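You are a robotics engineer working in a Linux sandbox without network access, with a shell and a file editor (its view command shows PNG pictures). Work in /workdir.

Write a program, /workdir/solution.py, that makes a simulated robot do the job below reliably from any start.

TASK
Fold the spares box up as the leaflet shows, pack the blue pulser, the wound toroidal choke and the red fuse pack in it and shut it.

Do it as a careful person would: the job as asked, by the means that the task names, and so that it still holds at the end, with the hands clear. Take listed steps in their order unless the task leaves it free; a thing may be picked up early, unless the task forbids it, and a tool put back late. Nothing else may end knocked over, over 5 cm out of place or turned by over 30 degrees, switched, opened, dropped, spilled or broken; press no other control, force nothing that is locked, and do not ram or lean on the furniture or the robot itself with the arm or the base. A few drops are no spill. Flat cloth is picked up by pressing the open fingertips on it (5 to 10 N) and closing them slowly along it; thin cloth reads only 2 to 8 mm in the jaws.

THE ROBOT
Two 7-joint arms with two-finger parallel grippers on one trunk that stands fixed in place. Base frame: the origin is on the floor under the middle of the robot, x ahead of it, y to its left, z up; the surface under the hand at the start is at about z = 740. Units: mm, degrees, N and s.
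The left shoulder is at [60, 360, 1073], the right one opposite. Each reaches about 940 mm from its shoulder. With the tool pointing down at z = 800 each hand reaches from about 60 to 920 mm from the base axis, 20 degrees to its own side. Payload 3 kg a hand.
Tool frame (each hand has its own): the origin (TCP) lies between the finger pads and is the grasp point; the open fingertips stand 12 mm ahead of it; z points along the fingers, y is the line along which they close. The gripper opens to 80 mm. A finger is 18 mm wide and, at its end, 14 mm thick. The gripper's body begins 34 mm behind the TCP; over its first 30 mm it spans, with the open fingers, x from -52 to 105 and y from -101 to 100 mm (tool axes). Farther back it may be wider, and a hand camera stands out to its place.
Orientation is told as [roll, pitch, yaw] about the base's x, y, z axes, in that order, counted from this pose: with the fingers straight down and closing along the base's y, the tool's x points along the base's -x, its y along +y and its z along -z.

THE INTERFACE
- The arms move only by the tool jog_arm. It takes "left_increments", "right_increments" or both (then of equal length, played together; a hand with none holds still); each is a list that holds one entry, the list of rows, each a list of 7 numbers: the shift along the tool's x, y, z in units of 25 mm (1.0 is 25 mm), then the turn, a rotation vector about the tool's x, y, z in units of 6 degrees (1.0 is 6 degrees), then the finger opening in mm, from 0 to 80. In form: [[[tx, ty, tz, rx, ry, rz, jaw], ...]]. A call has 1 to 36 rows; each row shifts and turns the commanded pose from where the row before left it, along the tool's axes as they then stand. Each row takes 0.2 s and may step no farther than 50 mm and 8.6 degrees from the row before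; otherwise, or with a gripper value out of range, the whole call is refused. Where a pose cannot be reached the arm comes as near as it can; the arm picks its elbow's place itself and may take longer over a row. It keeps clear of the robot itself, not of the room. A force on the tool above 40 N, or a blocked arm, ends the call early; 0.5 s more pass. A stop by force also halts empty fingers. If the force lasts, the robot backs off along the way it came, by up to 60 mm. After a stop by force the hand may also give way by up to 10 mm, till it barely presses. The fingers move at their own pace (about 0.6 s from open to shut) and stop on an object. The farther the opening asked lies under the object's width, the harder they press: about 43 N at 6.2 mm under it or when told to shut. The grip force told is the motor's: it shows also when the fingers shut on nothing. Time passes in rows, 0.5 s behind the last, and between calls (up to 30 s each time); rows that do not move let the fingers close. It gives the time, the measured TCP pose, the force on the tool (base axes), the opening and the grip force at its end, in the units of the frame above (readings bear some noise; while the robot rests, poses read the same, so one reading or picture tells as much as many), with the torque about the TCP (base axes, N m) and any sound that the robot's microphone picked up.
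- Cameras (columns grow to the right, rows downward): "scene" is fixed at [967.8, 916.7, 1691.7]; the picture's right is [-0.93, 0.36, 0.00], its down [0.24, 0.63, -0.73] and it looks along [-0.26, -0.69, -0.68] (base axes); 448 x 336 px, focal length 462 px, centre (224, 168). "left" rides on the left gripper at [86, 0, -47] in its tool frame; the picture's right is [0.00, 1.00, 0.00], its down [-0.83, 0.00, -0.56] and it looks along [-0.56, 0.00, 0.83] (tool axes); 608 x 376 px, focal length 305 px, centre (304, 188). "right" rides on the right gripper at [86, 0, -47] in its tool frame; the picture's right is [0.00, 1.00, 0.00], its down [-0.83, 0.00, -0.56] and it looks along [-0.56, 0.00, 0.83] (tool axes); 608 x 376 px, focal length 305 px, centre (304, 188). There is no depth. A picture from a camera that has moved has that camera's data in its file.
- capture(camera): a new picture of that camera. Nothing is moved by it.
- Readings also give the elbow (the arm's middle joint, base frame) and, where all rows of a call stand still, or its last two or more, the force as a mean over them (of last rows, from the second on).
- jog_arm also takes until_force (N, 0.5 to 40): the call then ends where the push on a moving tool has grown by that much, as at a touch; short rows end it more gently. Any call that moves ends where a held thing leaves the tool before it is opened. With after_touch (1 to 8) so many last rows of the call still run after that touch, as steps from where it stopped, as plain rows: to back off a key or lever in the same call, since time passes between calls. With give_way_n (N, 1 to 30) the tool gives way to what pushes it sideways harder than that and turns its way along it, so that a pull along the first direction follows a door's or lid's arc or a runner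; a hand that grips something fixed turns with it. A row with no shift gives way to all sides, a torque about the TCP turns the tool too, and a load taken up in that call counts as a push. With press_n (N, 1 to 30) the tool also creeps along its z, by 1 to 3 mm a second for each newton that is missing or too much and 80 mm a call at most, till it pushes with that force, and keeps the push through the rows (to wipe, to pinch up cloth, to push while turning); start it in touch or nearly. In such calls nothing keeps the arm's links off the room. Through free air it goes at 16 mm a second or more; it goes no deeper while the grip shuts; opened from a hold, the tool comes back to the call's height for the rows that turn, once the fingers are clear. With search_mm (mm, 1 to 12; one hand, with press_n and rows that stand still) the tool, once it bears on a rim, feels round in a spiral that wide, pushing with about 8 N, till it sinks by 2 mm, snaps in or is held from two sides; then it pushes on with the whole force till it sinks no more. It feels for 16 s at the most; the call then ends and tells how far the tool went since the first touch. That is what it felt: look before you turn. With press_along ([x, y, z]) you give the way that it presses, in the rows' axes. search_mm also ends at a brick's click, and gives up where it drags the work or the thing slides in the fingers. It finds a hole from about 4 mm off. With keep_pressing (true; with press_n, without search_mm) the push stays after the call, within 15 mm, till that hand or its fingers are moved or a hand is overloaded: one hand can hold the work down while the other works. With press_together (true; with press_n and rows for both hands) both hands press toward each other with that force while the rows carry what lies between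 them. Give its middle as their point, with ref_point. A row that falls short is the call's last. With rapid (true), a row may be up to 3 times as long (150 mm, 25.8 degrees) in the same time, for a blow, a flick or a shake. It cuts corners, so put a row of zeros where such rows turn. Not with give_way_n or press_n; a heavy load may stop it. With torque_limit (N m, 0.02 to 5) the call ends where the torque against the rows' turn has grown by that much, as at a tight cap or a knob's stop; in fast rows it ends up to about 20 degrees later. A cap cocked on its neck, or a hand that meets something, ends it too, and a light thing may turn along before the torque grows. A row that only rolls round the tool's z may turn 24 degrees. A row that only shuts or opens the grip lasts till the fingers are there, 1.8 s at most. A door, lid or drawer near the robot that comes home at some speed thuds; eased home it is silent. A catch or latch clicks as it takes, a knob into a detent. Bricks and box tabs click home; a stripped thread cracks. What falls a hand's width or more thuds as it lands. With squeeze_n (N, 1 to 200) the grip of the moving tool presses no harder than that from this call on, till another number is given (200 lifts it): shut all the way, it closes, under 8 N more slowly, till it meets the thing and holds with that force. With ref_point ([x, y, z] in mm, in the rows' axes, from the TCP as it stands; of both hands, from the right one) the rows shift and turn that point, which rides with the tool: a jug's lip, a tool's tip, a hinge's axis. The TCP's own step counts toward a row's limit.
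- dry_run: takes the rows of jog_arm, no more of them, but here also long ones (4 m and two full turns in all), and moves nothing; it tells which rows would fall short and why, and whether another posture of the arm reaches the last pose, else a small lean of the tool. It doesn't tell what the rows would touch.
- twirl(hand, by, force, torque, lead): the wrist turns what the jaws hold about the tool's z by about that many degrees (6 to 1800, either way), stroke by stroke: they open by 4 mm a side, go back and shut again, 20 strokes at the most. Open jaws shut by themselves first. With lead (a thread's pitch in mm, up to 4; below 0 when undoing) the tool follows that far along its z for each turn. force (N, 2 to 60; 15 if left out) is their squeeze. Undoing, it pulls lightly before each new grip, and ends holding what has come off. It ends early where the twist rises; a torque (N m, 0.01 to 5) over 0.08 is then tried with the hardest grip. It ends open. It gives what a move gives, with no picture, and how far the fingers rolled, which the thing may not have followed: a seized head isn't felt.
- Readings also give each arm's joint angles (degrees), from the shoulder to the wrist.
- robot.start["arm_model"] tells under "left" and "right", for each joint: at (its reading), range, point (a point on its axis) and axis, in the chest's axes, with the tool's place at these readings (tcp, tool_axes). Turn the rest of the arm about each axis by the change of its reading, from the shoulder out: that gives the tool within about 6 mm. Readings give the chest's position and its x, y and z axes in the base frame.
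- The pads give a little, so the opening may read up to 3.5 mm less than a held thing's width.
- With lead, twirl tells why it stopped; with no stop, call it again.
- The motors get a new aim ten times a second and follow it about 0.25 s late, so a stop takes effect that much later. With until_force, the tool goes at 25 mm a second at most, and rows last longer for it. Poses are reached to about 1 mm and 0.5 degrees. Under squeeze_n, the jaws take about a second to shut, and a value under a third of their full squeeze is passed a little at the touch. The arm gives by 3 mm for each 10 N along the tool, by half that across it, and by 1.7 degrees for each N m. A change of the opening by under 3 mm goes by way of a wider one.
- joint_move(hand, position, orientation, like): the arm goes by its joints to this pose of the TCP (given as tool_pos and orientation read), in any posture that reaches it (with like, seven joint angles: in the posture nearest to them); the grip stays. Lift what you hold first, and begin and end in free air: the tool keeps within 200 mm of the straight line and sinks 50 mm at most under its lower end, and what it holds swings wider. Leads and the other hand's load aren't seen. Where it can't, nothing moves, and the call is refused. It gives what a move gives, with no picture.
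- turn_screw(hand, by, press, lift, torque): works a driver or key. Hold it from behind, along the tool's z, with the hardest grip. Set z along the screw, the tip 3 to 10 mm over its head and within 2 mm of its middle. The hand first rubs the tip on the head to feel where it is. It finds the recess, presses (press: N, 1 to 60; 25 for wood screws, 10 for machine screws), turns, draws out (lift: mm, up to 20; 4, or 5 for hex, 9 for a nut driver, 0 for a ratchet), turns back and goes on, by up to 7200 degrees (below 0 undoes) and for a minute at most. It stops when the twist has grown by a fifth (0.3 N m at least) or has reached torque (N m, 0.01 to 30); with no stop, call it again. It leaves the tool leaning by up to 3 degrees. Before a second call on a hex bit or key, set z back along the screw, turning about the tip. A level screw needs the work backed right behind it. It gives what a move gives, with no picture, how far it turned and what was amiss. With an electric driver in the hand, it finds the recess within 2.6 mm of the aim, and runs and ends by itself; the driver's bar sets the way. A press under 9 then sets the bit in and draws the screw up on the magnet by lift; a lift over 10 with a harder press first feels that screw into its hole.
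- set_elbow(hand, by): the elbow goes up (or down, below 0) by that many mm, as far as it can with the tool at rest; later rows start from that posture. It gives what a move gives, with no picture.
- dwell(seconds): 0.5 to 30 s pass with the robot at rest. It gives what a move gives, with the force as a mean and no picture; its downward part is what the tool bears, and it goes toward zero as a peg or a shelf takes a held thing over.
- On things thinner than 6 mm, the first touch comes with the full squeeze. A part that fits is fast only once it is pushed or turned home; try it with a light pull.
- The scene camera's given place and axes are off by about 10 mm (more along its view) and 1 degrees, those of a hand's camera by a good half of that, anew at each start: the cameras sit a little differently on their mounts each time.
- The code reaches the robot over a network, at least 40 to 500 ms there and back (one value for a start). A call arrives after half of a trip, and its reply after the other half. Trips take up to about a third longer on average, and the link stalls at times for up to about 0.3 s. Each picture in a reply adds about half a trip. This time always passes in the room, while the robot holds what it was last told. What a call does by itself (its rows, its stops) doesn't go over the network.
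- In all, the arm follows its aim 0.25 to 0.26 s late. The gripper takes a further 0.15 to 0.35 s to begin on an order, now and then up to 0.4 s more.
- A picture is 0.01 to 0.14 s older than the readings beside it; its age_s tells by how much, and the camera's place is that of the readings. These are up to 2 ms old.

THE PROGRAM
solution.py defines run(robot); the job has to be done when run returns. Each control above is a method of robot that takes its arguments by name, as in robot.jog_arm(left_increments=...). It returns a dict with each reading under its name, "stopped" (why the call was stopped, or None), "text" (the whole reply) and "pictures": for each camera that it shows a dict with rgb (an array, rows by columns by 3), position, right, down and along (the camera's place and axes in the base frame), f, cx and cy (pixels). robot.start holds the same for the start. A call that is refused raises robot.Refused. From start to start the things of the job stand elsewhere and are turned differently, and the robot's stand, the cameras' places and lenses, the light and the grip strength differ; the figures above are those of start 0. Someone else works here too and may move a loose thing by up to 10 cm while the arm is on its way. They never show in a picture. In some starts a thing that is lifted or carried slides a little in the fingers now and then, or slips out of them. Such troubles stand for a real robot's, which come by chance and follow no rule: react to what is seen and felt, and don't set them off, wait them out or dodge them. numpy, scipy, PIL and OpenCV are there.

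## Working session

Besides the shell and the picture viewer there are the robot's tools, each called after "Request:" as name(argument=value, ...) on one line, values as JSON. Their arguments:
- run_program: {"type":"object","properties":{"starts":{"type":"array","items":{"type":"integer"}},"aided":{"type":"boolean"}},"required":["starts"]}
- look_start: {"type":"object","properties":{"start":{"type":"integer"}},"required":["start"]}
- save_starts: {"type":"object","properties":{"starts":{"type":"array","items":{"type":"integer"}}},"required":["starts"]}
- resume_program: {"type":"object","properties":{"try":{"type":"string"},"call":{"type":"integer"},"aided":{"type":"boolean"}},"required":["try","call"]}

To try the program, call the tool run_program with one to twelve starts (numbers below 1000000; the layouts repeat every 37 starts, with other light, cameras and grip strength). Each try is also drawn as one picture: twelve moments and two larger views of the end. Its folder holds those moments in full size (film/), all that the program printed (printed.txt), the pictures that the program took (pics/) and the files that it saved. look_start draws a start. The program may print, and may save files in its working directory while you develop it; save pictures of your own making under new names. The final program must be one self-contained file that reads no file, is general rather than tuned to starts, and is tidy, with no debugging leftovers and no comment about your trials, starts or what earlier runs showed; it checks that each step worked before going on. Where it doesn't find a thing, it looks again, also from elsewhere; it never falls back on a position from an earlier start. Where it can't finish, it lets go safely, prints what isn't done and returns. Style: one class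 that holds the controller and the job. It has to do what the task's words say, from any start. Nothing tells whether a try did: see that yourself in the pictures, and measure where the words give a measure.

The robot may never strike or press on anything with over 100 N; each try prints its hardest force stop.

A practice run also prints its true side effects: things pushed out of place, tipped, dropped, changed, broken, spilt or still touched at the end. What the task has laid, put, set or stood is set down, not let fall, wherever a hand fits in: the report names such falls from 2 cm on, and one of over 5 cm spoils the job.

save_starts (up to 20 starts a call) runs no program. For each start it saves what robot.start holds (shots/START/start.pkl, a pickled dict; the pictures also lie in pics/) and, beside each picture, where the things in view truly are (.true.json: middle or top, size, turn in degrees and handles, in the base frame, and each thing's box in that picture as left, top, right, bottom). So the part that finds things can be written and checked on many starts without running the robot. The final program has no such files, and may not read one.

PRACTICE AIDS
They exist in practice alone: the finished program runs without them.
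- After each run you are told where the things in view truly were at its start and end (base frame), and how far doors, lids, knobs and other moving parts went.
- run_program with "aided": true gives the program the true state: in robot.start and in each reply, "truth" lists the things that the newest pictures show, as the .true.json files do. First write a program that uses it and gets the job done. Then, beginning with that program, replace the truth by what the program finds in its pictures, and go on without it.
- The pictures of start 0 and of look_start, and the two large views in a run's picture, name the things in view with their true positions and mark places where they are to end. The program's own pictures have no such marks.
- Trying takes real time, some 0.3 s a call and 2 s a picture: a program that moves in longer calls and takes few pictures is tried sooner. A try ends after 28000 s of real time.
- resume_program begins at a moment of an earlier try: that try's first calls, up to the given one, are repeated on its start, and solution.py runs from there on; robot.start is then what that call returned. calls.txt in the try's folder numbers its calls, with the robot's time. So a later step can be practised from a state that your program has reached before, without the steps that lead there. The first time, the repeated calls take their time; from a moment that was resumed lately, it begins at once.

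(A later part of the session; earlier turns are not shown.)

```bash
cd /workdir && sed -n 1,330p src/d_job.py
```

```text
    # ------------------------------------------------------------------ folding

    def step(self, what, done, action, expected=None, tries=3):
        """Repeats an action, which should leave panels at the expected angles, until the pictures show it done."""
        for _ in range(tries):
            if done():
                return
            try:
                action()
            except InterruptedError as trouble:
                print(f'{what}: {trouble}')
                self.let_go()
            self.rise()
            self.survey(expected or {})
        if not done():
            raise RuntimeError(f'{what} did not work')

    def crowding(self, axis):
        """From 0 to 1, how much room to the side the far arm needs when the hands work along the box's x or y."""
        in_line = self.box_axes[:2, axis] @ unit(self.origin[:2]) * (-1, 1)[axis]
        far_hand = self.lid_hand if in_line > 0 else self.tray_hand
        return np.interp(abs(in_line), {'left': (.85, 1), 'right': (.55, .92)}[far_hand], (0, 1))

    def stagger(self):
        return 15 + 30 * self.crowding(1)

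    def crease(self, panel):
        """Hand, point on the crease, outward azimuth, width and the hand's lean along the crease, to its own side."""
        if panel == 'flap':
            return self.lid_hand, vec(-15, FLAP_Y), 90, FLAP_WIDTH, vec(-14, 0)
        hand, side, az = (self.lid_hand, -1, 180) if 'left' in panel else (self.tray_hand, 1, 0)
        if 'side' in panel:
            x, width, spots, best, sway = SIDE_X, SIDE_WIDTH, range(-50, 51, 5), -side * 30 * self.crowding(0), 0
        else:
            x, width, spots = WING_X, WING_WIDTH, range(190, 236, 5)
            best, sway = (200 + 25 * self.crowding(0), 0) if side < 0 else (200, -12)

        def room(y):
            pose = self.in_base(hand, vec(side * (x + width + 16), y, 0, az, 0, sway, 2 if sway else 30))
            return min(8, self.clearance(hand, pose, self.obstacles())) - abs(y - best) / 20

        return hand, vec(side * x, max(spots, key=room)), az, width, vec(0, sway)

    def lift_edge(self, hand, across, outward, width, angle, crush=0):
        """Catches a flat panel's edge by friction and bends it up, so that a gap stays under it.

        The finger's arc shrinks by crush on the way, which drives the crease down onto the table.
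        """
        for _ in range(3):
            self.skim_table(hand, across(0, 0)['z'])
            depth = self.bear_on(hand, lambda d: across(FINGER + width - d, SKIM), vec(*outward, 0), 6, 13)
            arc = [(width - crush * ramp(a, 8, 40)) * heading(a) for a in (2, 5, 8, 12, *range(17, angle + 1, 7))]
            self.go(hand, *(across(FINGER + out - depth, SKIM + up) for out, up in arc))
            caught = self.force(hand) @ vec(*outward, 1) > 3
            self.origin = self.origin - self.box_axes[:, :2] @ outward * (depth - 3)
            self.go(hand, across(width + 17, 4 + width * sin(angle), n=3), across(width + 17, 7, n=2),
                    across(width + 17, 2.5, n=2))
            if caught:
                return

    def fold_panel(self, panel, bend_to, lean, hold_at, hold_lean):
        """Folds a side, wing or flap by bend_to degrees, from which it springs back by about two fifths."""
        hand, hinge, az, width, sway = self.crease(panel)
        outward, dip = heading(az), FINGER_END * sin(np.linalg.norm(sway))

        def across(distance, z, tilt=0, **more):
            lx, ly = tilt * outward + sway
            return to(*(hinge + outward * distance), z + dip, lx=lx, ly=ly, **more)

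        def under_edge(angle):
            return across(FINGER + (width - 4) * cos(angle), max(2.5, (width - 4) * sin(angle) - 6.5),
                          np.interp(angle, (12, 60), (0, min(lean, 10))))

        def on_face(angle, **more):
            radius, off = .66 * width, CARD / 2 + FINGER * abs(sin(angle + lean))
            return across(radius * cos(angle) + off * sin(angle), radius * sin(angle) - off * cos(angle), lean, **more)

        hold_az = az + (225 if panel == 'flap' else 180)
        (x, y), (lx, ly) = hinge + hold_at, hold_lean * heading(hold_az)
        hold = to(x, min(y, FLAP_Y - 55), az=hold_az, lx=lx, ly=ly, jaw=80 if 'side' in panel else 60)
        now = self.angle[panel]
        first = float(np.clip(now - 15, 12, 60))
        start = across(width - 4, 7) if now < 10 else across(width * cos(now) + 15, under_edge(first)['z'] - dip)
        self.hold_and_reach(hand, dict(start, az=az, jaw=0 if dip else 30), hold)
        if now < 10:  # coming from over the card, the fingers cannot land on a part that lies close by
            self.go(hand, across(width + 15, 7, n=4), across(width + 15, 4, n=2), across(width + 15, SKIM, n=4))
            self.lift_edge(hand, across, outward, width, 38)
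        path = [dict(under_edge(first), n=3)] + [under_edge(a) for a in np.linspace(first, 76, 8)[1:]]
        if bend_to > 90:
            sweep = np.linspace(95, bend_to, 2 + int(bend_to - 95) // 15)
            path += [on_face(a, n=2 if a < 135 else 5) for a in sweep] + [to(n=14)]
            path += [on_face(a) for a in sweep[::-2]] + [across(22, .8 * width, lean, n=2)]
        self.go(hand, *path, across(width + 15, width, n=3))

    def fold_sides(self):
        left, right, y = 'left side', 'right side', 65 * self.crowding(0)
        self.step('raising the first side', lambda: self.angle[left] > 22,
                  lambda: self.fold_panel(left, 76, 10, (112, -y), 14), {left: 38})
        self.step('folding the second side', lambda: self.angle[right] > 72,
                  lambda: self.fold_panel(right, 156, 15, (-115, y), 12),
                  {right: 82, 'right front ear': -25, 'right back ear': -25})
        self.step('folding the first side', lambda: self.angle[left] > 72,
                  lambda: self.fold_panel(left, 156, 20, (128, -y), 5),
                  {left: 82, 'left front ear': -20, 'left back ear': -20})

    def fold_ear(self, ear, side, end):
        """Swings an ear inward with the pad of the outer finger; low at first, lest the side lean in."""
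        hand, jaw, bend_to = self.lid_hand if end > 0 else self.tray_hand, 32, 157 + 3 * end

        def at(angle, z):
            off = CARD / 2 + 7 * abs(cos(angle)) + FINGER * abs(sin(angle))
            return to(side * (SIDE_X - 40 * sin(angle) + off * cos(angle) - 7 - jaw / 2),
                      end * (EAR_Y + 40 * cos(angle) + off * sin(angle)), z)

        hold = to(end * min(self.stagger(), 35), -end * 115, az=-end * 90, lx=0, ly=-end * 18, jaw=70)
        gap = 7 + SIDE_WIDTH * max(0, cos(self.angle[PANELS[ear][0]]))
        start = dict(at(min(-20, self.angle[ear]), 11), az=end * 90, lx=0, ly=end * 12, jaw=jaw + 2 * gap)
        self.hold_and_reach(hand, start, hold)
        self.go(hand, to(jaw=jaw, n=2), *(at(a, 11) for a in (-15, 0, 15, 30, 45)), at(60, 14), at(75, 18), at(90, 20),
                *(at(a, 20) for a in np.linspace(102, bend_to, 5)), to(n=18),
                *(at(a, 24) for a in np.linspace(bend_to - 15, 45, 5)))

    def fold_ears(self):
        for end, name in ((-1, 'front'), (1, 'back')):
            for side, ear in ((-1, f'left {name} ear'), (1, f'right {name} ear')):
                self.step(f'folding a {name} ear', lambda: self.angle[ear] > 73,
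                          lambda: self.fold_ear(ear, side, end), {ear: 85})

    def back_hold(self):
        return to(-self.stagger(), 114, az=90, lx=0, ly=20, jaw=50)

    def curl_front(self):
        """Creases the inner wall and stands it up. A push down on its edge keeps the narrow wall top flat."""
        hand, width = self.tray_hand, 46

        def across(distance, z, **more):
            return to(0, -INNER_Y - distance, z, **more)

        def on_edge(angle):
            overlap = np.interp(angle, (25, 90), (5, 18))
            return across(FINGER - 4 + width * cos(angle), max(2.5, 2 + width * sin(angle) - overlap))

        def on_face(angle):
            return across(*(vec(FINGER, 3) + 27 * heading(angle) + CARD / 2 * heading(angle - 90)), n=2)

        now = self.front_slope()
        first = float(np.clip(now - 20, 12, 50))
        start = across(width + 15, SKIM if now < 12 else on_edge(first)['z'], az=-90, lx=0, ly=0, jaw=12)
        self.hold_and_reach(hand, start, self.back_hold(), press=25)
        if now < 12:
            self.lift_edge(hand, across, vec(0, -1), width, 66, crush=5)
        self.go(hand, dict(on_edge(first), n=3), *(on_edge(a) for a in np.linspace(first, 90, 10)[1:]),
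                *(on_face(a) for a in (115, 132, 149)), to(n=8), across(2, 32, n=2), across(28, 55, n=2))

    def front_slope(self):
        return sum(self.angle[panel] for panel in FRONT)

    def raise_front(self):
        hand, room = self.tray_hand, self.crowding(1)

        def at(angle):
            return to(y=-WALL_Y - 50 * cos(angle) + 20 * sin(angle / 9), z=22 + 49 * sin(angle), ly=angle / 9)

        self.hold_and_reach(hand, to(20 * room, -135, 22, az=0, lx=10 * room, ly=0, jaw=60), self.back_hold())
        self.go(hand, to(y=-130, jaw=0, n=6), *(at(a) for a in np.linspace(10, 88, 9)), to(n=10),
                to(y=-105, jaw=70, ly=0, n=4), to(y=-115, z=110, n=2))

    def roll_front(self):
        """Stands the front wall up, rolls the inner wall down over the ears and presses its tabs into the slots."""
        hand, x = self.tray_hand, max(0, self.stagger() - 22)

        def pad(y, z, jaw=60, n=2):
            """Places the end of the inner finger's pad. As the jaws narrow, the outer finger stands the wall up."""
            return to(x, *vec(y, z) - jaw / 2 * heading(16), ly=-16, jaw=jaw, n=n)

        on_back_ears = to(0, EAR_Y + 2, az=90, lx=0, ly=20, jaw=80)
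        self.hold_and_reach(hand, dict(pad(-155, 57, 20), az=0, lx=0), on_back_ears, height=48, press=12)
        self.go(self.lid_hand, to(y=EAR_Y - 1, z=42, jaw=61, n=5))
        self.go(hand, pad(-124, 58, n=3), pad(-103, 65), pad(-70, 66, n=3), pad(-58, 55),
                pad(-56, 53, 48), pad(-54, 51, 38), pad(-53, 49, 29, 3), pad(-52, 18, 29, 7))
        told = self.go(hand, to(y=-73, z=13, jaw=0, n=3), to(n=2))
        told += self.go(hand, to(y=-EAR_Y, z=11, ly=-8, n=4))
        told += self.go(hand, to(y=-EAR_Y, z=10, ly=0, n=4))
        # The hold has splayed the back ears, so they are pushed in again.
        self.go(self.lid_hand, to(y=80, z=58, n=2), to(y=112, n=2), to(z=34, n=2), to(y=EAR_Y + 2, n=5), to(n=2),
                to(y=100, n=3), to(-20, 115, 80, n=2))
        # The palm presses. In a slack grip that bears on the outside, the tabs can find their slots.
        for depth in (7, 9, 11):
            told += self.go(hand, to(z=3, n=3))
            told += self.go(hand, to(y=2 - EAR_Y, n=3), to(y=6 - EAR_Y, z=-depth, n=6), to(n=4), squeeze_n=2)
            told += self.go(hand, to(z=2, n=3), to(y=-EAR_Y, n=2), squeeze_n=200)
            if 'click' in told:
                break
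        self.go(hand, to(z=9, n=2), to(jaw=70, n=4))
        if 'click' in told:  # a last press on its top sets the double wall square
            self.go(hand, to(z=62, n=3), to(jaw=0, n=5), to(y=1 - EAR_Y, z=55, n=2))
            self.bear_on(hand, lambda depth: to(z=52 - depth), vec(0, 0, 1), 11, 32)

    def fold_front(self):
        def edge_height():
            return self.outlines(self.angle)['inner wall'][1, 2] - TABLE

        self.step('lifting the inner wall', lambda: self.front_slope() > 55,
                  self.curl_front, dict(zip(FRONT, (0, 15, 58))))
        self.step('raising the front wall', lambda: edge_height() > 68,
                  self.raise_front, dict(zip(FRONT, (41, 12, 38))))
        self.step('locking the inner wall', lambda: self.front_slope() > 255,
                  self.roll_front, dict(zip(FRONT, (89, 85, 95))))

    def slide_needed(self, lid_places, tray_places, most, height):
        """The slide along y that brings these places (x, y, az, lx, ly) in easy reach.

        The hands need room from that height up, and the box had best end no farther than most from its first place.
        """
        slid, obstacles = self.box_axes[:, 1] @ (self.origin - self.first_origin), self.obstacles()

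        def drawbacks(slide):
            poses = [(hand, self.in_base(hand, vec(x, y + slide, 0, *turn, 30)))
                     for hand, places in ((self.lid_hand, lid_places), (self.tray_hand, tray_places))
                     for x, y, *turn in places]
            stretches = [self.stretch(hand, pose) for hand, pose in poses]
            room = min(10, *(self.clearance(hand, self.backed(pose, height), obstacles) for hand, pose in poses))
            astray = max(most, slid + slide) - min(0, slide) / 2
            return max(ARM_SPAN, *stretches), astray - 2 * room, -min(ARM_CRAMPED, *stretches), abs(slide)

        best = min(np.arange(-260, 240, 5.), key=drawbacks)
        return best if abs(best) > 18 or drawbacks(0)[0] > ARM_SPAN + 5 else 0

    def slide_blank(self, distance):
        """Draws the flat blank along its length with the fingertips. A hand that pushes leans, lest it dig in."""
        y, lean = (-20, 15) if distance > 0 else (-115, 0)
        places = self.station({self.lid_hand: to(-50, y + 250, az=90, lx=0, ly=0, jaw=60),
                               self.tray_hand: to(45, y, az=-90, lx=0, ly=lean, jaw=60)})
        self.move({hand: [dict(place, z=14), to(z=7, n=3), to(z=.5 + FINGER * sin(place['ly']), n=3),
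                          to(y=place['y'] + distance, n=int(abs(distance) / 8) + 2), to(z=14, n=3)]
                   for hand, place in places.items()})
        self.origin = self.origin + self.box_axes[:, 1] * distance * .8

    def slide_tray(self, distance):
        """Draws the box along its own length by its front wall."""
        hand, grip, rows = self.tray_hand, to(0, -EAR_Y, az=0, lx=0, ly=0, jaw=50), int(abs(distance) / 20) + 2
        aside = to(-65 - self.stagger(), 130 + max(distance, 0), az=90, lx=0, ly=0, jaw=50)
        self.station({hand: grip, self.lid_hand: aside})
        self.go(hand, dict(grip, z=22, n=5), to(jaw=0, n=5), to(y=distance - EAR_Y, n=rows), to(n=2), to(jaw=50, n=4))
        self.origin = self.origin + self.box_axes[:, 1] * distance

    def bring_in_reach(self, slide, *needs):
        self.step('sliding the box into reach', lambda: not self.slide_needed(*needs),
                  lambda: slide(self.slide_needed(*needs)))

    def raise_lid(self):
        """Folds the back wall: one hand holds a side down while the other swings the lid up by its flap.

        That opens the flap's crease, so the flap is bent over again on the way back.
        """
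        hand, holder, room = self.lid_hand, self.tray_hand, self.crowding(0)
        top, top_lean = 96 - 12 * room, 30 - 16 * room
        hold_lean = 16 + 12 * room + self.crowding(1) * (-14 if self.lid_is_far() else 7)
        now = max(0, self.angle['back wall'] + .75 * self.angle['lid'] - 2)

        def at(angle, lean, **more):
            radius = FLAP_Y - WALL_Y + 2 * ramp(angle, 25, top)
            tip = vec(WALL_Y, CARD / 2) + radius * heading(angle) + 19 * heading(90 + lean)
            return to(-46, *tip, lx=0, ly=-lean, **more)

        self.station({hand: dict(at(now, 0), y=at(now, 0)['y'] + 8, az=180, jaw=60),
                      holder: to(SIDE_X, -51, az=-90, lx=0, ly=-hold_lean, jaw=40)})
        self.move({hand: [to(z=at(now, 0)['z'], n=5), at(now, 0, jaw=0, n=6)],
                   holder: [to(z=33, n=5), to(jaw=0, n=6), to(z=26, n=3)]})
        self.free_z = 200.0
        swing = [at(a, top_lean * ramp(a, 25, top)) for a in np.linspace(now + 6, top, 19)]
        with contextlib.suppress(InterruptedError):  # a swing that is cut short still has to be eased back
            self.go(hand, *swing, to(n=17), resumes=1)
        pose = self.place(hand)
        back = [at(*stage) for stage in np.linspace((azimuth(pose[1:3] - (WALL_Y, 0)) - 9, -pose[5]), (14, 47), 17)]
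        self.go(hand, *back, to(n=11), *back[:-6:-1], at(34, 36, n=3), at(30, 12, n=6),
                to(jaw=60, n=4), to(z=self.free_z, n=3))
        self.go(holder, to(z=33, n=2), to(jaw=40, n=3))

    def fold_flap(self):
        self.step('folding the flap', lambda: self.angle['flap'] > 52,
                  lambda: self.fold_panel('flap', 112, 15, (53, -103), 11), {'flap': 64})

    def fold_lid(self):
        self.bring_in_reach(self.slide_tray, [(-134, 200, 180, 0, 0), (-15, 332, 90, -14, 0)],
                            [(134, 200, 0, 0, -12), (47, 192, 0, 16, 0), (0, -EAR_Y, 0, 0, 0)], -70, 0)
        self.fold_flap()
        room = self.crowding(0)
        for wing, lean, hold_at in (('left wing', 11 + 5 * room, (124, -8 - 25 * room)),
                                    ('right wing', 11, (-124, 22 * room))):
            self.step('folding a wing', lambda: self.angle[wing] > 87,
                      lambda: self.fold_panel(wing, 178, lean, hold_at, lean), {wing: 95})
        self.fold_flap()
        self.bring_in_reach(self.slide_tray, [(-35, 283, 180, 0, 0), (-25, 290, 90, 0, 12)],
                            [(25, -120, -90, 0, -18)], 15, 30)

    def fold_tray(self):
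        lid_places = [(-145, 0, 180, 0, 0), (90, 107, 90, 0, 12), (-90, 107, 90, 0, 12)]
        tray_places = [(145, 0, 0, 0, 0), (-90, -107, -90, 0, -12), (90, -107, -90, 0, -12), (0, -165, 0, 0, -15)]
        self.bring_in_reach(self.slide_blank, lid_places, tray_places, 40, HIGH_Z)
        self.fold_sides()
        self.fold_ears()
        self.fold_front()

    # ------------------------------------------------------------------ packing

    def obstacles(self, part=None, back_wall=None):
        """Points on the other parts, on the leaflet and, with its back wall at that angle, on the box."""
        outlines = [rectangle(centre, yaw, size, TABLE + size[2])
                    for name, (centre, yaw, size) in self.parts.items() if name != part]
        if back_wall is not None:
            outlines += self.outlines(dict(self.angle, **{'back wall': back_wall})).values()
        outlines += list(np.linspace(self.leaflet[:2], self.leaflet[:1:-1], 12))
        return np.concatenate([along_outline(outline, 15)[0] for outline in outlines])

    def clearance(self, hand, pose, points):
        """The least gap between these points and the hand or forearm. Shut jaws are taken to hold a part."""
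        axes, span = self.tool_axes(pose), pose[6] / 2 + FINGER_END
        fingers = ((-FINGER, FINGER), (-span, span), (4, 46)) if pose[6] else ((-32, 32), (-42, 42), (-4, 46))
        knuckles = (-FINGER, FINGER), (-span - 14, span + 14), (30, 46)
        boxes = np.array(HAND_BOXES + [fingers, knuckles])
        outside = abs(((points - pose[:3]) @ axes * (1, 1, -1))[:, None] - boxes.mean(2)) - np.ptp(boxes, axis=2) / 2
        gap = (np.linalg.norm(np.maximum(outside, 0), axis=2) + np.minimum(outside.max(2), 0)).min()
        wrist = self.wrist(hand, pose)
        forearm = unit(SHOULDER[hand] - wrist)
        nearest = wrist + np.outer(np.clip((points - wrist) @ forearm, -50, 400), forearm)
        to_own_shoulder = (np.linalg.norm((vec(wrist, pose[:3]) - SHOULDER[hand])[:, :2], axis=1) - (0, 70)).min()
        return min(gap, np.linalg.norm(points - nearest, axis=1).min() - 70, (to_own_shoulder - 250) / 3)
```

```bash
cd /workdir && sed -n '331,$p' src/d_job.py; cat src/e_run.py
```

```text
    def cheapest(self, options, points, room):
        """Of options (cost, hand, poses), the best once a lack of room around the poses is added to the cost."""
        best = np.inf, None, None
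        for cost, hand, poses in sorted(options, key=lambda option: option[0]):
            total = cost
            for pose in poses:
                if total < best[0]:
                    total = max(total, cost + 3 * (room - self.clearance(hand, pose, points)))
            if total < best[0]:
                best = total, hand, poses
        return best

    def plan_grasp(self, part, back_wall):
        """The least awkward grasp as (cost, hand, pose).

        The wrist leans back for a far part, and for one that stands on edge, so that it lies down when set down.
        """
        centre, yaw, size = self.parts[part]
        options = []
        for hand, turn in itertools.product(HANDS, range(0, 360, 15)):
            skew, az = abs(wrap(4 * turn)) / 4, wrap(yaw + turn, MID_AZIMUTH[hand])
            jaw, twist = min(80, size[0] * abs(sin(turn)) + size[1] * abs(cos(turn)) + 20), abs(az - MID_AZIMUTH[hand])
            for lean, short in ((0, 0), (-10, 0), (10, 0), (20, 0), (30, 0), (40, 0), (42, 10), (45, 21)):
                tip = centre + vec(*-short * heading(az), max(4, 2 + FINGER * abs(sin(lean)), size[2] - 30))
                pose = vec(*tip, az, *-lean * heading(az), jaw)
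                roll = abs(self.posture(hand, pose)[6] - MID_ROLL)
                if self.stretch(hand, pose) < ARM_SPAN + 5 and max(twist, roll) < 150:
                    cost = .6 * abs(lean) + .7 * skew + short + twist / 40
                    cost += self.stands(part) * 3 * max(0, 40 - lean * abs(heading(turn)[np.argmin(size[:2])]))
                    cost += 30 * sum(abs(pose - tried)[:4].max() < 10 for tried in self.tried_grasps)
                    cost += (hand == 'left') * (8 + max(0, -centre[1]) / 5)
                    lift = [shifted(pose, (0, 0, up)) for up in (0, 50, 100)]
                    options.append((cost, hand, lift + [self.backed(pose, HOVER)]))
        if not options:
            raise RuntimeError(f'the {part} is out of reach')
        cost, hand, poses = self.cheapest(options, self.obstacles(part, back_wall), 10)
        return cost, hand, poses[0]

    def plan_carry(self, part, back_wall, hand, grasp, x, y, az):
        """A low way from a grasp to over a place, as (cost, poses). The hand comes upright on the way."""
        start, options = self.in_box(grasp), []
        low = 84 + np.hypot(*start[4:6]) / 2
        if abs(self.resolve(hand, to(az=az))[3] - MID_AZIMUTH[hand]) > 150:
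            az += 180
        for z, turn, (share_x, share_y), out in itertools.product(
                (low, 130, 200), (0, -40, 40, -80, 80), ((.5, .5), (0, .7), (0, .2), (.7, 0)), (0, -30, 30, 70)):
            via = start[:2] + (vec(x, y) - start[:2]) * (share_x, share_y) + (out * np.sign(start[0]), 0)
            pose, poses = vec(*grasp[:2], TABLE + z, *grasp[3:6], 0), []
            midway = to(*via, az=start[3] + turn, lx=start[4] / 2, ly=start[5] / 2)
            for waypoint in (midway, to(x, y, lx=0, ly=0), to(az=az)):
                poses += self.interpolate(hand, [waypoint], pose)
                pose = poses[-1]
            strain = max(0, *(self.stretch(hand, pose) - ARM_SPAN - 5 for pose in poses))
            options.append(((z - low) / 4 + len(poses) / 8 + abs(out) / 30 + 20 * strain, hand, poses))
        return self.cheapest(options, self.obstacles(part, back_wall), 12)[::2]

    def park(self, hand):
        """Takes a hand away from the other one, then up and out to its own side."""
        back, out = (PARKING[hand] - self.origin) @ self.box_axes
        if np.linalg.norm(self.in_box(self.aim[hand])[:3] - out) > 30:
            aside = to(y=min(0, self.place(hand)[1])) if hand == self.tray_hand else to()
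            self.travel(hand, self.upward(hand), aside, to(*back[:2], lx=0, ly=0), to(*back), to(*out))

    def backed(self, pose, rise):
        """The pose drawn back along the tool until it is that much higher."""
        axis = self.tool_axes(pose)[:, 2]
        return shifted(pose, axis * rise / axis[2])

    def hover(self, hand, pose):
        """Takes one hand to a pose by a high way, with the other out of its way."""
        way = []
        self.park(self.other(hand))
        if np.linalg.norm((pose - self.aim[hand])[[0, 1, 3]]) > 25:
            way = [self.within_reach(hand, dict(self.waypoint(end), z=HIGH_Z)) for end in (self.aim[hand], pose)]
        self.travel(hand, *way, dict(self.waypoint(pose), n=3))

    def pick(self, part):
        """Grips a part, after a look from close by. Returns the hand and its pose."""
        _, hand, grasp = self.plan_grasp(part, self.angle['back wall'])
        for _ in range(4):
            self.hover(hand, self.backed(grasp, HOVER))
            self.locate(part, hand)
            _, hand, grasp = self.plan_grasp(part, self.angle['back wall'])
            if np.linalg.norm((self.backed(grasp, HOVER) - self.aim[hand])[[0, 1, 3]]) < 20:
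                break
        self.tried_grasps.append(grasp)
        self.hover(hand, self.backed(grasp, HOVER))
        self.go(hand, dict(self.waypoint(self.backed(grasp, 32)), n=2), resumes=0)
        self.jog({hand: self.interpolate(hand, [dict(self.waypoint(grasp), n=4)])}, until_force=5)
        if self.aim[hand][2] > grasp[2] + 1:
            raise InterruptedError('the fingers came down on something')
        self.go(hand, to(jaw=0, n=4), resumes=0)
        if not min(self.parts[part][2][:2]) - 7 < self.reading[hand + '_width'] < grasp[6] - 5:
            raise InterruptedError('the grasp missed')
        self.carrier, self.tried_grasps = hand, []
        return hand, grasp

    def transfer(self, part, x, y, az, floor):
        """Carries a part to a place and sets it down with a light grip, in which it can settle flat."""
        hand, grasp = self.pick(part)
        width = self.reading[hand + '_width']
        _, poses = self.plan_carry(part, self.angle['back wall'], hand, grasp, x, y, az)
        way = [self.waypoint(pose) for pose in poses]
        self.travel(hand, to(z=way[0]['z'], n=3), *way, to(z=floor + 12 + np.hypot(*grasp[4:6]) / 2, n=3))
        self.parts[part] = self.origin + self.box_axes @ (x, y, floor), *self.parts[part][1:]
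        self.go(hand, to(n=2), to(z=floor + 3.5, n=5), squeeze_n=8, resumes=0)
        self.carrier = None
        self.go(hand, to(jaw=min(80, width + 10), n=4), to(z=75, n=4), squeeze_n=200)
        self.locate(part, hand)

    def let_go(self):
        """Opens the hands, after lowering a part that is held until it touches down."""
        for hand in HANDS:
            jaw = max(70, self.aim[hand][6])
            if hand == self.carrier and self.reading[hand + '_width'] > 15:
                self.jog({hand: self.interpolate(hand, [to(z=5, n=12)])}, until_force=3)
                jaw = min(80, self.reading[hand + '_width'] + 16)
            self.jog({hand: self.interpolate(hand, [to(jaw=jaw, n=4)])}, squeeze_n=200)
        self.carrier = None

    def barred_by_lid(self, part):
        def cost(back_wall):
            grasp_cost, hand, grasp = self.plan_grasp(part, back_wall)
            return grasp_cost + self.plan_carry(part, back_wall, hand, grasp, *PLACES[part])[0]

        return cost(42) > cost(self.angle['back wall']) + 18

    def fetch(self, part):
        """Brings a part beside the box; toward the leaflet, since the table may end on the other side."""
        side = np.sign(self.box_axes[:, 0] @ (self.leaflet.mean(0) - self.origin))
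        x = side * (150 if self.stands(part) else 124)
        others = [centre for name, (centre, _, _) in self.parts.items() if name != part]

        def room(y):
            spot = self.origin + self.box_axes @ (x, y, 0)
            return min([np.linalg.norm(spot - other) for other in others] + [90]) - abs(y - 30) / 10

        self.transfer(part, x, max(range(-40, 71, 10), key=room), 90 + 90 * side, 0)

    def nudge(self, part):
        """Slides a part that lies in the box to its place, with the fingertips on its top."""
        hand = self.tray_hand
        self.hover(hand, self.in_base(hand, vec(0, 0, 110, -90, 0, 0, 0)))
        self.locate(part, hand)
        centre = self.parts[part][0]
        if self.over_floor(centre) and not self.stands(part):
            self.go(hand, to(*((centre - self.origin) @ self.box_axes)[:2], 70, n=3), to(z=55, n=2))
            self.jog({hand: self.interpolate(hand, [to(z=15, n=26)])}, until_force=2.5)
            self.go(hand, to(z=self.place(hand)[2] - 1.5, n=3), to(*PLACES[part][:2], n=14), to(z=75, n=4))
            self.locate(part, hand)

    def put_in(self, part):
        if self.stands(part):
            self.fetch(part)
        elif self.over_floor(self.parts[part][0]):
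            self.nudge(part)
        else:
            self.transfer(part, *PLACES[part], CARD)

    def stands(self, part):
        """Whether a part stands on edge, too tall for the box."""
        return self.parts[part][2][2] > 44

    def packed(self, part):
        """Whether a part lies about in its place, out of the way of the lid, its flap and its wings."""
        centre, yaw, size = self.parts[part]
        corners = ((rectangle(centre, yaw, size, TABLE) - self.origin) @ self.box_axes)[:, :2]
        clear = not self.stands(part) and abs(corners[:, 0]).max() < 72 and corners[:, 1].min() > -65
        return clear and np.linalg.norm(corners.mean(0) - PLACES[part][:2]) < 20

    def pack(self):
        for part in PARTS.keys() - self.parts.keys():
            self.seek(part)
        for part in PARTS:
            self.step(f'fetching the {part}', lambda: not self.barred_by_lid(part), lambda: self.fetch(part), tries=5)
        self.step('folding the back wall', lambda: self.lid_slope() > 14, self.raise_lid, dict(zip(BACK, (24, 0, 66))))
        for part in 2 * list(PARTS):  # the second round puts back a part that a later one has pushed aside
            self.step(f'packing the {part}', lambda: self.packed(part), lambda: self.put_in(part), tries=6)

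    # ------------------------------------------------------------------ shutting

    def shut_lid(self):
        """One hand swings the lid over; the other keeps the box from sliding and then tucks the flap in."""
        pusher, tucker, x = self.lid_hand, self.tray_hand, 26
        rest = min(self.lid_slope(), 35)
        wall_rises = (rest, 98) if self.angle['lid'] < 18 else (70, 155)  # a creased lid draws the wall up later

        def on_lid(slope, **more):
            wall = np.interp(slope, wall_rises, (rest, 90))
            lean = np.interp(slope, (28, 55, 130, 158, 170, 178), (12, 22, 22, 31, 31, 22))
            along, overlap = max(slope, 90 - lean), np.interp(slope, (55, 90), (20, 42))
            corner = vec(WALL_Y, CARD / 2) + (TOP_Y - WALL_Y) * heading(wall) + (FLAP_Y - TOP_Y) * heading(slope)
            off = CARD / 2 + FINGER * abs(sin(along + lean))
            return to(-x, *corner - overlap * heading(along) + off * heading(along - 90), ly=lean, **more)

        def tuck(y, z, n=3):
            return to(x, y - FINGER * cos(18), z - FINGER * sin(18), n=n)

        start, to_shoulder = on_lid(rest - 3), unit(((SHOULDER[tucker] - self.origin) @ self.box_axes)[:2] - (x, -100))
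        sway = 22 * to_shoulder[0] * max(0, -to_shoulder[1])  # leaning straight toward the shoulder keeps the elbow in
        start['y'] += 12 + FLAP_WIDTH * cos(rest + 50)
        self.station({pusher: dict(start, az=90, lx=0, jaw=40),
                      tucker: dict(tuck(-100, 30), az=-90, lx=0, ly=0, jaw=0)})
        self.move({pusher: [dict(start, n=6)], tucker: [tuck(-100, 110), dict(tuck(-100, 75), lx=sway, ly=-18)]})
        self.untwist(tucker)
        self.go(tucker, tuck(-100, 30), tuck(-82, 30))
        self.go(pusher, *(on_lid(a) for a in np.linspace(rest - 3, 130, 21)))
        self.go(tucker, tuck(-118, 30), tuck(-118, 70))
        self.go(pusher, *(on_lid(a) for a in np.linspace(135, 158, 6)))
        for reach in (-62, -55, -49):
            self.go(tucker, tuck(reach, 69, 8))
            self.move({pusher: [on_lid(166, n=5), to(n=2)], tucker: [tuck(reach, 66, 5)]})
            if self.force(pusher)[2] < 10:
                break
            self.go(pusher, on_lid(158, n=2))
        self.move({pusher: [on_lid(170, n=4)], tucker: [tuck(-69, 65, 4)]})
        self.go(tucker, tuck(-100, 66))
        self.go(pusher, on_lid(176, n=3), on_lid(181, n=4), to(n=10), to(z=75, n=3), to(y=130, z=150, ly=8, n=5))
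        self.go(tucker, to(y=-95, z=85, lx=sway / 2, ly=-9, n=3))
        self.untwist(tucker)
        self.travel(tucker, to(y=-70, z=130, lx=0, ly=0, n=3))

    def lid_slope(self):
        return self.angle['back wall'] + self.angle['lid']

    def is_shut(self):
        return self.lid_slope() > 173 and self.angle['back wall'] > 78

    def shut(self):
        self.step('shutting the lid', self.is_shut, self.shut_lid, dict(zip(BACK, (89, 92, 87))))

    # ------------------------------------------------------------------ the job

    def run(self):
        to_do = {'finding the things': self.find_all, 'folding the tray': self.fold_tray,
                 'folding the lid': self.fold_lid, 'packing the parts': self.pack, 'shutting the box': self.shut}
        try:
            for name, stage in list(to_do.items()):
                stage()
                del to_do[name]
        except (RuntimeError, InterruptedError, self.robot.Refused) as trouble:
            print(f'Stopped, since {trouble}. Not done: {", ".join(to_do)}.')
            with contextlib.suppress(InterruptedError, self.robot.Refused):
                self.let_go()
                self.rise()


def run(robot):
    BoxPacker(robot).run()
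```

```bash
cd /workdir && cat src/c_vision.py
```

```text
    # ------------------------------------------------------------------ seeing the box

    def panel_frames(self, angles):
        """For each panel, the axes and shift that take it from the flat blank to its place in the base frame."""
        frames = {}
        for name, (parent, point, axis, _) in PANELS.items():
            turn = rotation(axis * angles[name])
            axes, shift = frames[parent] if parent else (self.box_axes, self.origin)
            frames[name] = axes @ turn, axes @ (point - turn @ point) + shift
        return frames

    def outlines(self, angles):
        return {name: PANELS[name][3] @ axes.T + shift for name, (axes, shift) in self.panel_frames(angles).items()}

    def look(self, camera):
        return prepared(camera, self.robot.capture(camera=camera)['pictures'][camera])

    def camera(self, view):
        """A view's eye, axes and focal length, with the corrections found for its camera."""
        fix, axes = self.camera_fix[view['camera']], view['axes']
        return view['position'] + axes @ fix[:3], axes @ rotation(fix[3:6]), view['f'] * (1 + fix[6] / 100)

    def project(self, view, points):
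        eye, axes, focal = self.camera(view)
        seen = (points - eye) @ axes
        return focal * seen[..., :2] / np.maximum(seen[..., 2:], 1) + (view['cx'], view['cy'])

    def rays(self, view, pixels):
        eye, axes, focal = self.camera(view)
        return eye, (pixels - (view['cx'], view['cy'])) / focal @ axes[:, :2].T + axes[:, 2]

    @staticmethod
    def cast(frames, eye, rays):
        """How far each ray goes till it meets the box, and what it meets: BACKDROP, INNER_FACE or OUTER_FACE."""
        depth, face = np.full(len(rays), np.inf), np.full(len(rays), BACKDROP)
        for name, (axes, shift) in frames.items():
            corners = PANELS[name][3] @ axes.T + shift - eye
            walls = np.cross(corners, np.roll(corners, 1, 0))
            inside = np.flatnonzero((walls * np.sign(walls[0] @ corners[1]) @ rays.T > 0).all(0))
            height = corners[0] @ axes[:, 2]
            distance = height / (rays[inside] @ axes[:, 2])
            nearer = distance < depth[inside]
            depth[inside[nearer]], face[inside[nearer]] = distance[nearer], INNER_FACE if height < 0 else OUTER_FACE
        return depth, face

    def estimate(self):
        return np.concatenate([self.origin[:2], [self.yaw, *self.angle.values()], *self.camera_fix.values()])

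    def assume(self, estimate):
        self.origin, self.yaw = vec(*estimate[:2], TABLE), estimate[2]
        self.angle = dict(zip(PANELS, estimate[3:]))
        self.camera_fix = dict(zip(CAMERAS, estimate[3 + len(PANELS):].reshape(len(CAMERAS), -1)))

    def mismatch(self, views):
        """In how many grid points the pictures and the estimate differ about where the card's brown side shows."""
        frames = self.panel_frames(self.angle)
        return sum(abs((self.cast(frames, *self.rays(view, view['grid']))[1] == INNER_FACE) - view['brown']).sum()
                   for view in views)

    def search(self, views, shift, turn, panels, effort):
        """Seeks the box within this shift and turn of its last place, with these panels anywhere in their ranges."""
        start = self.estimate()
        free = [0, 1, 2] + [3 + list(PANELS).index(panel) for panel in panels]
        bounds = np.r_[start[:3, None] + np.outer((shift, shift, turn), (-1, 1)), ANGLE_LIMITS][free]

        def cost(values):
            estimate = start.copy()
            estimate[free] = values
            self.assume(estimate)
            return self.mismatch(views) + 8 * np.sum(abs(values - start[free]) / np.ptp(bounds, axis=1))

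        return cost(lowest(cost, bounds, start[free], effort))

    def edge_points(self):
        frames = self.panel_frames(self.angle)
        return np.concatenate([EDGE_SAMPLES[name] @ axes.T + shift for name, (axes, shift) in frames.items()])

    def edge_offsets(self, view, points, blur):
        """For pairs of points along edges: the normal in the picture, the way to the edge seen, and its weight."""
        pixels = self.project(view, points)
        normals = (pixels[:, 1] - pixels[:, 0])[:, ::-1] * (1, -1)
        normals /= np.linalg.norm(normals, axis=1, keepdims=True) + 1e-9
        steps = np.arange(-2.5 * blur - 1, 2.5 * blur + 1.1, .5)
        lines = pixels[:, :1] + steps[:, None] * normals[:, None]
        light, warmth = (np.gradient(sample(view[key], lines), .5, axis=1) for key in ('light', 'warmth'))
        contrast = np.hypot(light, 1.5 * warmth)
        peaks = (contrast[:, 1:-1] > contrast[:, :-2]) & (contrast[:, 1:-1] >= contrast[:, 2:])
        weights = peaks * ramp(contrast[:, 1:-1], .012, .1) * np.exp(-.5 * (steps[1:-1] / blur) ** 2)
        total = weights.sum(1)
        return normals, weights @ steps[1:-1] / (total + 1e-9), total / (total + .15)

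    def in_sight(self, view, points, margin=3):
        pixels, eye = self.project(view, points), self.camera(view)[0]
        framed = ((pixels > margin) & (pixels < vec(*view['light'].shape[::-1]) - margin)).all(1)
        return framed & (self.cast(self.panel_frames(self.angle), eye, points - eye)[0] > .999)

    def refine(self, views, spread, blurs):
        """Draws the box's edges onto those in the pictures. Returns the misfit and the share of edges found."""
        start, free = self.estimate(), np.flatnonzero(spread)
        for blur in blurs:
            estimate, points = self.estimate(), self.edge_points()
            shown = [self.in_sight(view, points[:, 0]) for view in views]
            found = [self.edge_offsets(view, points, blur) for view in views]
            normals, offsets, weights = map(np.concatenate, zip(*found))

            def across(trial):
                self.assume(trial)
                moved = self.edge_points()[:, 0]
                return (np.concatenate([self.project(view, moved) for view in views]) * normals).sum(1)

            nudged = np.array([across(estimate + .1 * nudge) for nudge in np.eye(len(start))[free]])
            slopes = (nudged - across(estimate)) / .1
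            weighted = slopes * weights * np.concatenate(shown) / (2 * blur) ** 2
            stiffness = spread[free] ** -2.
            estimate[free] += np.linalg.solve(weighted @ slopes.T + np.diag(stiffness),
                                              weighted @ offsets + stiffness * (start - estimate)[free])
            estimate[3:3 + len(PANELS)] = np.clip(estimate[3:3 + len(PANELS)], *ANGLE_LIMITS.T)
            self.assume(estimate)
        close = weights[np.concatenate([seen & (view['camera'] in HANDS) for view, seen in zip(views, shown)])]
        return np.sum(.45 - weights[np.concatenate(shown)]), close.sum() / (len(close) + 5)

    def find_blank(self, views):
        """Seeks the flat blank all over the table."""
        found = []
        for self.yaw in (0, 90, 180, 270):
            self.origin = vec(580, 0, TABLE)
            found.append((self.search(views, 280, 55, (), 12), self.yaw, self.origin))
        _, self.yaw, self.origin = min(found, key=lambda option: option[0])

    def calibrate(self, views):
        spread = np.r_[30, 30, 5, np.zeros(len(PANELS)), np.outer((1, 1, 2), CAMERA_SPREAD).ravel()]
        return self.refine(views, spread, (14, 12, 10, 8, 8, 6, 6, 4, 4, 3, 3, 2, 2, 1.5, 1.5))[1]

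    def fit_box(self, views, expected, reaches):
        """Fits the box, within each (shift, turn) of its last place, from how it was and from how it should be now.

        Returns the share of edges that the best fit finds.
        """
        before, fits = self.estimate(), []
        guesses = [({}, ()), (expected, ()), (expected, expected)] if expected else [({}, ())]
        for (shift, turn), (angles, free) in itertools.product(reaches, guesses):
            self.assume(before)
            self.angle.update(angles)
            self.search(views, shift, turn, free, 20 if free or shift > 10 else 6)
            loose = [12 if name in expected else 5 if abs(angle) > 8 else .5 for name, angle in self.angle.items()]
            spread = np.r_[5, 5, 2, 0, loose[1:], np.zeros(7 * len(CAMERAS))]
            misfit, share = self.refine(views, spread, (9, 7, 5, 5, 4, 3, 3, 2, 2, 1.5))
            fits.append((self.mismatch(views) + misfit, share, self.estimate()))
        _, share, estimate = min(fits, key=lambda fit: fit[0])
        self.assume(estimate)
        return share

    def look_from(self, height, lid_place, tray_place):
        places = {self.lid_hand: lid_place, self.tray_hand: tray_place}
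        self.station({hand: dict(place, lx=0, ly=0, jaw=80) for hand, place in places.items()}, height)
        return [self.look(hand) for hand in HANDS]

    def look_along(self):
        x = self.stagger() + 20
        return self.look_from(HIGH_Z, to(-x, 125, az=90), to(x, -115, az=-90))

    def look_over(self):
        """Pictures along and across the flat blank. The hands come in high, since the leaflet may stand under them."""
        def way_in(x, y, z):
            return to(z=max(z, LEAFLET[:, 2].max() + 30), n=3), to(*vec(x, y) * min(1, 280 / np.hypot(x, y)))

        self.move({hand: way_in(*self.place(hand)[:3]) for hand in HANDS})
        return self.look_along() + self.look_from(150.0, to(-130, 35, az=180), to(90, -35, az=0))

    # ------------------------------------------------------------------ seeing the other things

    def find_leaflet(self, views):
        """Seeks the rim of the leaflet's light face all around the box, first coarsely and then finely."""
        rim, directions = along_outline(LEAFLET, 40)
        inward = np.cross(unit(np.cross(directions[0], -directions[-1])), directions)
        blank_faces = [cv2.morphologyEx(view['light'], cv2.MORPH_CLOSE, np.ones((5, 5))) for view in views]

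        def best_place(yaw, places, gap):
            axes, score = rotation((0, 0, yaw)), np.zeros(len(places))
            bands = [(places[:, None] + rim + inward * step) @ axes.T + self.origin for step in (gap, -gap)]
            for view, light in zip(views, blank_faces):
                inner, outer = (self.project(view, band) for band in bands)
                framed = ((outer > 0) & (outer < light.shape[::-1])).all(2)
                rise = sample(light, inner) - sample(light, outer)
                score += (framed * np.clip(np.where(rim[:, 2] > 60, abs(rise) / 2, rise) - .04, -.1, .15)).sum(1)
            return score.max(), yaw, places[score.argmax()]

        yaw, place = 0, vec(0, 290, 0)
        for turns, (width, depth), gap in ((range(0, 360, 4), (300, 130), 14), (range(-5, 6), (27, 27), 5)):
            places = place + np.mgrid[-width:width:gap, -depth:depth:gap, :1].reshape(3, -1).T
            _, yaw, place = max((best_place(yaw + turn, places, gap) for turn in turns), key=lambda found: found[0])
        self.leaflet = (1.02 * LEAFLET + place - (0, 6, 0)) @ rotation((0, 0, yaw)).T + self.origin

    def blobs(self, view, part, tilt):
        """For each patch of the part's colour and about its size: where it would lie, and its hull."""
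        colour = view['colours'][part]
        shapes = np.uint8(colour | view['black'] if part == CHOKE and tilt != FLAT else colour)
        reach = 3 if view['camera'] == 'scene' else 9
        _, labels = cv2.connectedComponents(cv2.dilate(shapes, np.ones((reach, reach))))
        for label in np.unique(labels[colour]):
            hull = cv2.convexHull(cv2.findNonZero(shapes * (labels == label)))[:, 0]
            eye, ray = self.rays(view, (hull.min(0) + hull.max(0)) / 2)
            depth = (TABLE + 12 - eye[2]) / min(ray[2], -1e-3)
            spot, area = eye + depth * ray, cv2.contourArea(hull) * (depth / view['f']) ** 2
            if np.linalg.norm(spot - self.first_origin) < 600 and 80 < area < 7000:
                yield vec(*spot[:2], TABLE + CARD * self.over_floor(spot)), hull

    def fit_part(self, view, part, tilt, spot, hull):
        """The place and turn at which the part, tilted by this rotation, covers the hull best.

        Both are cast from the eye onto a map of the surface below, where what is hidden doesn't count.
        Returns (share in common, centre, yaw, size).
        """
        size, (eye, rays) = abs(rotation(tilt).round()) @ PARTS[part], self.rays(view, hull)

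        def mapped(sight):
            points = (eye - spot + sight * (spot[2] - eye[2]) / np.minimum(sight[:, 2:], -.05))[:, 1::-1] + 90
            outline = cv2.convexHull(np.int32(16 * points))
            return cv2.fillConvexPoly(np.zeros((180, 180), np.uint8), outline, 1, shift=4) > 0

        def model(values):
            middle, axes = vec(*values[:2], spot[2] + size[2] / 2), rotation((0, 0, values[2])) @ rotation(tilt)
            return mapped(coloured_points(part, tilt, (eye - middle) @ axes) @ axes.T + middle - eye)

        def cost(values):
            covered = model(values)
            common, either = np.count_nonzero(covered & seen), np.count_nonzero(covered & shown | seen)
            hidden, whole = np.count_nonzero(covered & ~shown), np.count_nonzero(covered)
            return .15 * hidden / (whole + 1) - common / (either + 1)

        def around(guess, reach):
            return lowest(cost, guess[:, None] + np.outer(reach, (-1, 1)), guess, 20)

        seen = mapped(rays)
        shown = seen | self.in_sight(view, spot + np.mgrid[-90:90, -90:90, 2:3].reshape(3, -1).T, 0).reshape(seen.shape)
        rough = around(vec(*spot[:2], 0), (24, 24, 110))
        best = min((around(rough + (0, 0, turn), (8, 8, 12)) for turn in (0, 90)), key=cost)
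        centre = vec(*best[:2], spot[2])
        yaw = self.base_yaw(view, centre) if part == CHOKE and tilt == FLAT else best[2]
        return -cost(best) - .45 * np.mean(~shown[model(best)]) - .1 * (view['camera'] == 'scene'), centre, yaw, size

    def base_yaw(self, view, centre):
        """The turn of the choke's square black base."""
        def square(yaw, side):
            return along_outline(rectangle(centre, yaw, (side, side, 0), centre[2] + 2), side / 11.5)[0]

        def contrast(yaw):
            light = sample(view['light'], self.project(view, np.stack([square(yaw, 37), square(yaw, 47)])))
            return np.clip(light[1] - light[0], 0, .8).sum()

        return max(range(0, 90, 2), key=contrast)

    def find_part(self, part, views, least):
        """Takes the part's place from its best picture, if its shape fits that well. It is likeliest to lie flat."""
        def fits(tilts, share):
            tried = (self.fit_part(view, part, tilt, *blob)
                     for view in views for tilt in tilts for blob in self.blobs(view, part, tilt))
            return [fit for fit in tried if fit[0] > share]

        found, needed = fits([FLAT], least), .77 if part == CHOKE else .92
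        if max([least] + [fit[0] for fit in found]) < needed - .07:
            found += fits(TIPPED[part], needed)
        if found:
            self.parts[part] = max(found, key=lambda fit: fit[0])[1:]
        return bool(found)

    def seek(self, part):
        """Looks for a part with all cameras: at once, with the arms drawn back, and from over the box."""
        def draw_back():
            for hand in HANDS:
                self.park(hand)
                self.travel(hand, to(az=self.in_box(vec(0, 0, 0, 180, 0, 0, 0))[3]))

        def over_box():
            self.hover('left', vec(*self.origin[:2], TABLE + self.free_z, 180, 0, 0, 80))

        for move in (self.rise, draw_back, over_box):
            move()
            if self.find_part(part, [self.look(camera) for camera in CAMERAS], .5):
                return
        raise RuntimeError(f'the {part} was not found')

    def locate(self, part, hand):
        if not self.find_part(part, [self.look(hand)], .6):
            self.seek(part)

    def find_all(self):
        """Finds the blank, sets the cameras right by it, and then finds the leaflet and the parts."""
        views = [prepared(camera, picture) for camera, picture in self.reading['pictures'].items()]
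        for _ in range(3):
            self.find_blank(views)
            self.calibrate(views)
            self.share_work()
            views += self.look_over()
            if self.calibrate(views) > GOOD_FIT:
                break
            views = [self.look(camera) for camera in CAMERAS]
            self.camera_fix = {camera: np.zeros(7) for camera in CAMERAS}
        else:
            raise RuntimeError('the flat box was not found')
        self.first_origin, self.free_z = self.origin, 130.0
        self.find_leaflet(views)
        for part in PARTS:
            self.find_part(part, views, .6)

    def survey(self, expected):
        """Finds the box again, farther off too if it has moved, and any part that is plainly in sight."""
        views = [self.look(camera) for camera in (CAMERAS if self.free_z > 150 else HANDS)]
        before, near, far = self.estimate(), (10, 4), (130, 35)
        if self.fit_box(views, expected, [near]) < GOOD_FIT:
            self.assume(before)
            views += [self.look('scene')] + self.look_along()
            if self.fit_box(views, expected, [near, far]) < POOR_FIT:
                raise RuntimeError('the box was not found again')
        for part in PARTS:
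            self.find_part(part, views, .86)
```

```bash
cd /workdir && cat dev/G dev/S dev/mk dev/final; ls runs | tail -15; dev/G 126_start293 280 312
```

```text
#!/bin/bash
# G run from to
awk -v a=$2 -v b=$3 '/^#/{n=substr($1,2)+0} n>=a && n<=b' $(ls -d /workdir/runs/$1* | head -1)/log.txt | sed 's/  */ /g; s/\[ /[/g; s/ \]/]/g; s/ e[lr]=-*[0-9]*//g; s/ flip.=.//g' | cut -c1-${4:-170}
#!/bin/bash
# short log: only troubles and the last state
for d in /workdir/runs/$1*; do echo "== $(basename $d)"; python3 - $d/log.txt <<'P'
import sys,re
st={};n=0
for l in open(sys.argv[1]):
    l=re.sub(' +',' ',l.strip()).replace('[ ','[')
    if l.startswith(('yaw','refused joint_move')) or not l: continue
    if not l.startswith('#'): print('  '+l[:160]); continue
    f=l.split()[1]; st.update({k:v for k,v in re.findall(r' ([A-Z]+)=(-?\d+)',l)})
    if f=='bear_on' and l.endswith((': th',': t')): continue
    if '//' in l and 'click' not in l:
        n+=1
        if n<14: print('  '+re.sub(r' (e[lr]|flip.)=-?\d+|approached as far as the arm can|; the commanded.*','',l)[:210])
print('  end',' '.join(k+v for k,v in st.items()))
P
done
#!/bin/bash
# mk 'python statements' [class] [run call]
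cd /workdir; cat src/[a-d]_*.py dev/aid.py > solution.py
python3 - "$@" >> solution.py <<'P'
import sys,glob,pickle
a=sys.argv[1:]; cls=a[1] if len(a)>1 else 'Aided'
print(f"def run(robot):\n    s = {cls}(robot)")
if len(a)>2:
    f=sorted(glob.glob(f'/workdir/runs/{a[2]}*/records.pkl'),key=len)[0]
    R=[pickle.loads(r) for r in pickle.load(open(f,'rb'))]; r=[r for r in R if r['n']<=int(a[3])][-1]
    print(f"    r = pickle.loads({pickle.dumps(r)!r}); s.__dict__.update(r['state']); s.robot.T = {{**r['T'], **s.robot.T}}; s.robot.n = {a[3]}; s.angle.setdefault('floor', 0.)")
print("    try:\n        "+a[0]+"\n    except Exception: print(traceback.format_exc()[-600:])")
P
#!/bin/bash
cd /workdir; cat src/[a-e]_*.py > solution.py; python3 -m py_compile solution.py && cp solution.py /tmp/final_$(date +%H%M).py
123_start297
124_start297
125_start297
126_start277
126_start281
126_start282
126_start283
126_start285
126_start287
126_start288
126_start289
126_start290
126_start291
126_start292
126_start293
#280 rise t596 B[-36.2 15.4 197.] F[0 0 0] w40 | 
#283 fit q0.84 err[-2. 0.1 -0.4] 
#283 part pulser True [-2.2 -0.6 3.3] least0.86
#283 part choke True [-0.7 -0.7 3.] least0.86
#283 part pack True [-1.1 -1. -0.9] least0.86
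#284 joint_move right [37. 12. 0. 122. -0. 46. 73.]
#285 station t605 A[-26.1 282.2 200.9] F[-1 0 0] w40 B[26.2 -107. 196.6] F[0 0 0] w0 | box=[2 1]0t0
#286 shut_lid t607 A[-27.1 278.4 68.1] F[0 1 0] w40 B[28.5 -107.4 71.2] F[0 -1 0] w0 | BW=27
#287 shut_lid t609 B[27.7 -87.6 26.5] F[0 -1 1] w0 | box=[2 3]0t0
#288 shut_lid t614 A[-25.6 15.9 132.7] F[-1 1 -1] w40 | box=[1 2]0t0 LID=40 FL=-13
#289 shut_lid t616 B[29.4 -125.6 66.6] F[0 0 0] w0 | box=[1 1]1t0 BW=90
#290 shut_lid t618 A[-24.5 -17.1 92.7] F[-1 1 2] w40 | box=[2 -4]1t0 LID=66
#291 shut_lid t620 B[29.4 -68.2 66.8] F[0 -1 0] w0 | LID=70 FL=-46
#292 shut_lid t622 A[-23.9 -18.9 82.4] F[-1 4 10] w40 B[27.6 -70.2 60.2] F[1 -5 -4] w0 | LID=78 FL=-60
#293 shut_lid t623 A[-25.1 -17.4 91.5] F[-1 1 1] w40 | box=[1 -3]1t0 LID=73 FL=-44
#294 shut_lid t625 B[27.8 -63.1 64.3] F[0 -3 0] w0 | box=[2 -2]1t0 FL=-50
#295 shut_lid t627 A[-24.6 -18.5 86.4] F[-3 5 16] w40 B[28.1 -64.9 57.4] F[2 -9 -7] w0 | LID=76 FL=-58
#296 shut_lid t628 A[-25.8 -16.8 91.6] F[1 2 1] w40 | box=[1 -2]1t0 LID=73 FL=-50
#297 shut_lid t630 B[28. -57.5 63.8] F[-1 -8 1] w0 | box=[2 1]1t0 FL=-52
#298 shut_lid t632 A[-24.1 -17. 87.] F[-8 11 19] w40 B[28.9 -60.4 55.9] F[6 -12 -10] w0 | box=[3 2]1t0 LID=76 FL=-59
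#299 shut_lid t633 A[-24.8 -16.8 93.] F[0 6 3] w40 | box=[2 3]1t0 LID=73 FL=-54
#300 shut_lid t635 A[-23.8 -24.3 73.5] F[-2 2 5] w40 B[27. -74.8 58.4] F[0 -3 -3] w0 | box=[3 3]1t0 LID=81 FL=-65
#301 shut_lid t636 B[28. -105.9 61.8] F[0 0 0] w0 | FL=-13
#302 shut_lid t642 A[-25.2 130.7 147.2] F[0 -1 0] w40 | box=[2 4]1t0 BW=85 LID=73 FL=-7
#303 shut_lid t643 B[26.7 -92.3 82.7] F[0 0 0] w0 | LID=68
#304 travel t645 B[25.3 -67.3 127.5] F[0 -1 0] w0 | LB=88 BW=76 LID=58 FL=-4
#305 rise t646 A[-24.2 129.8 199.2] F[0 0 0] w40 B[25.9 -69.8 196.8] F[0 0 -1] w0 | BW=49 LID=50
#308 fit // q0.77 err[-0.2 -3.5 -0.4] LID59/50 FL95/-3
#308 part pulser True [-2.1 -1.5 0.6] least0.86
#308 part pack True [-0.9 -0.5 -1.6] least0.86
#309 station t653 A[-24.5 263.7 200.6] F[0 0 0] w40 B[25.6 -106.4 198.6] F[-1 0 0] w0 | box=[-2 3]0t0
#310 shut_lid t655 A[-26.8 262.8 83.1] F[0 0 -1] w40 B[27.7 -107.2 69.8] F[0 1 0] w0 | 
#311 shut_lid t657 B[27.3 -88.6 26.] F[-1 0 0] w0 | 
#312 shut_lid t662 A[-25.3 34.6 137.4] F[-4 12 10] w40 | box=[0 -3]0t0 LS=91 RS=91 BW=66 LID=60 LW=103
```

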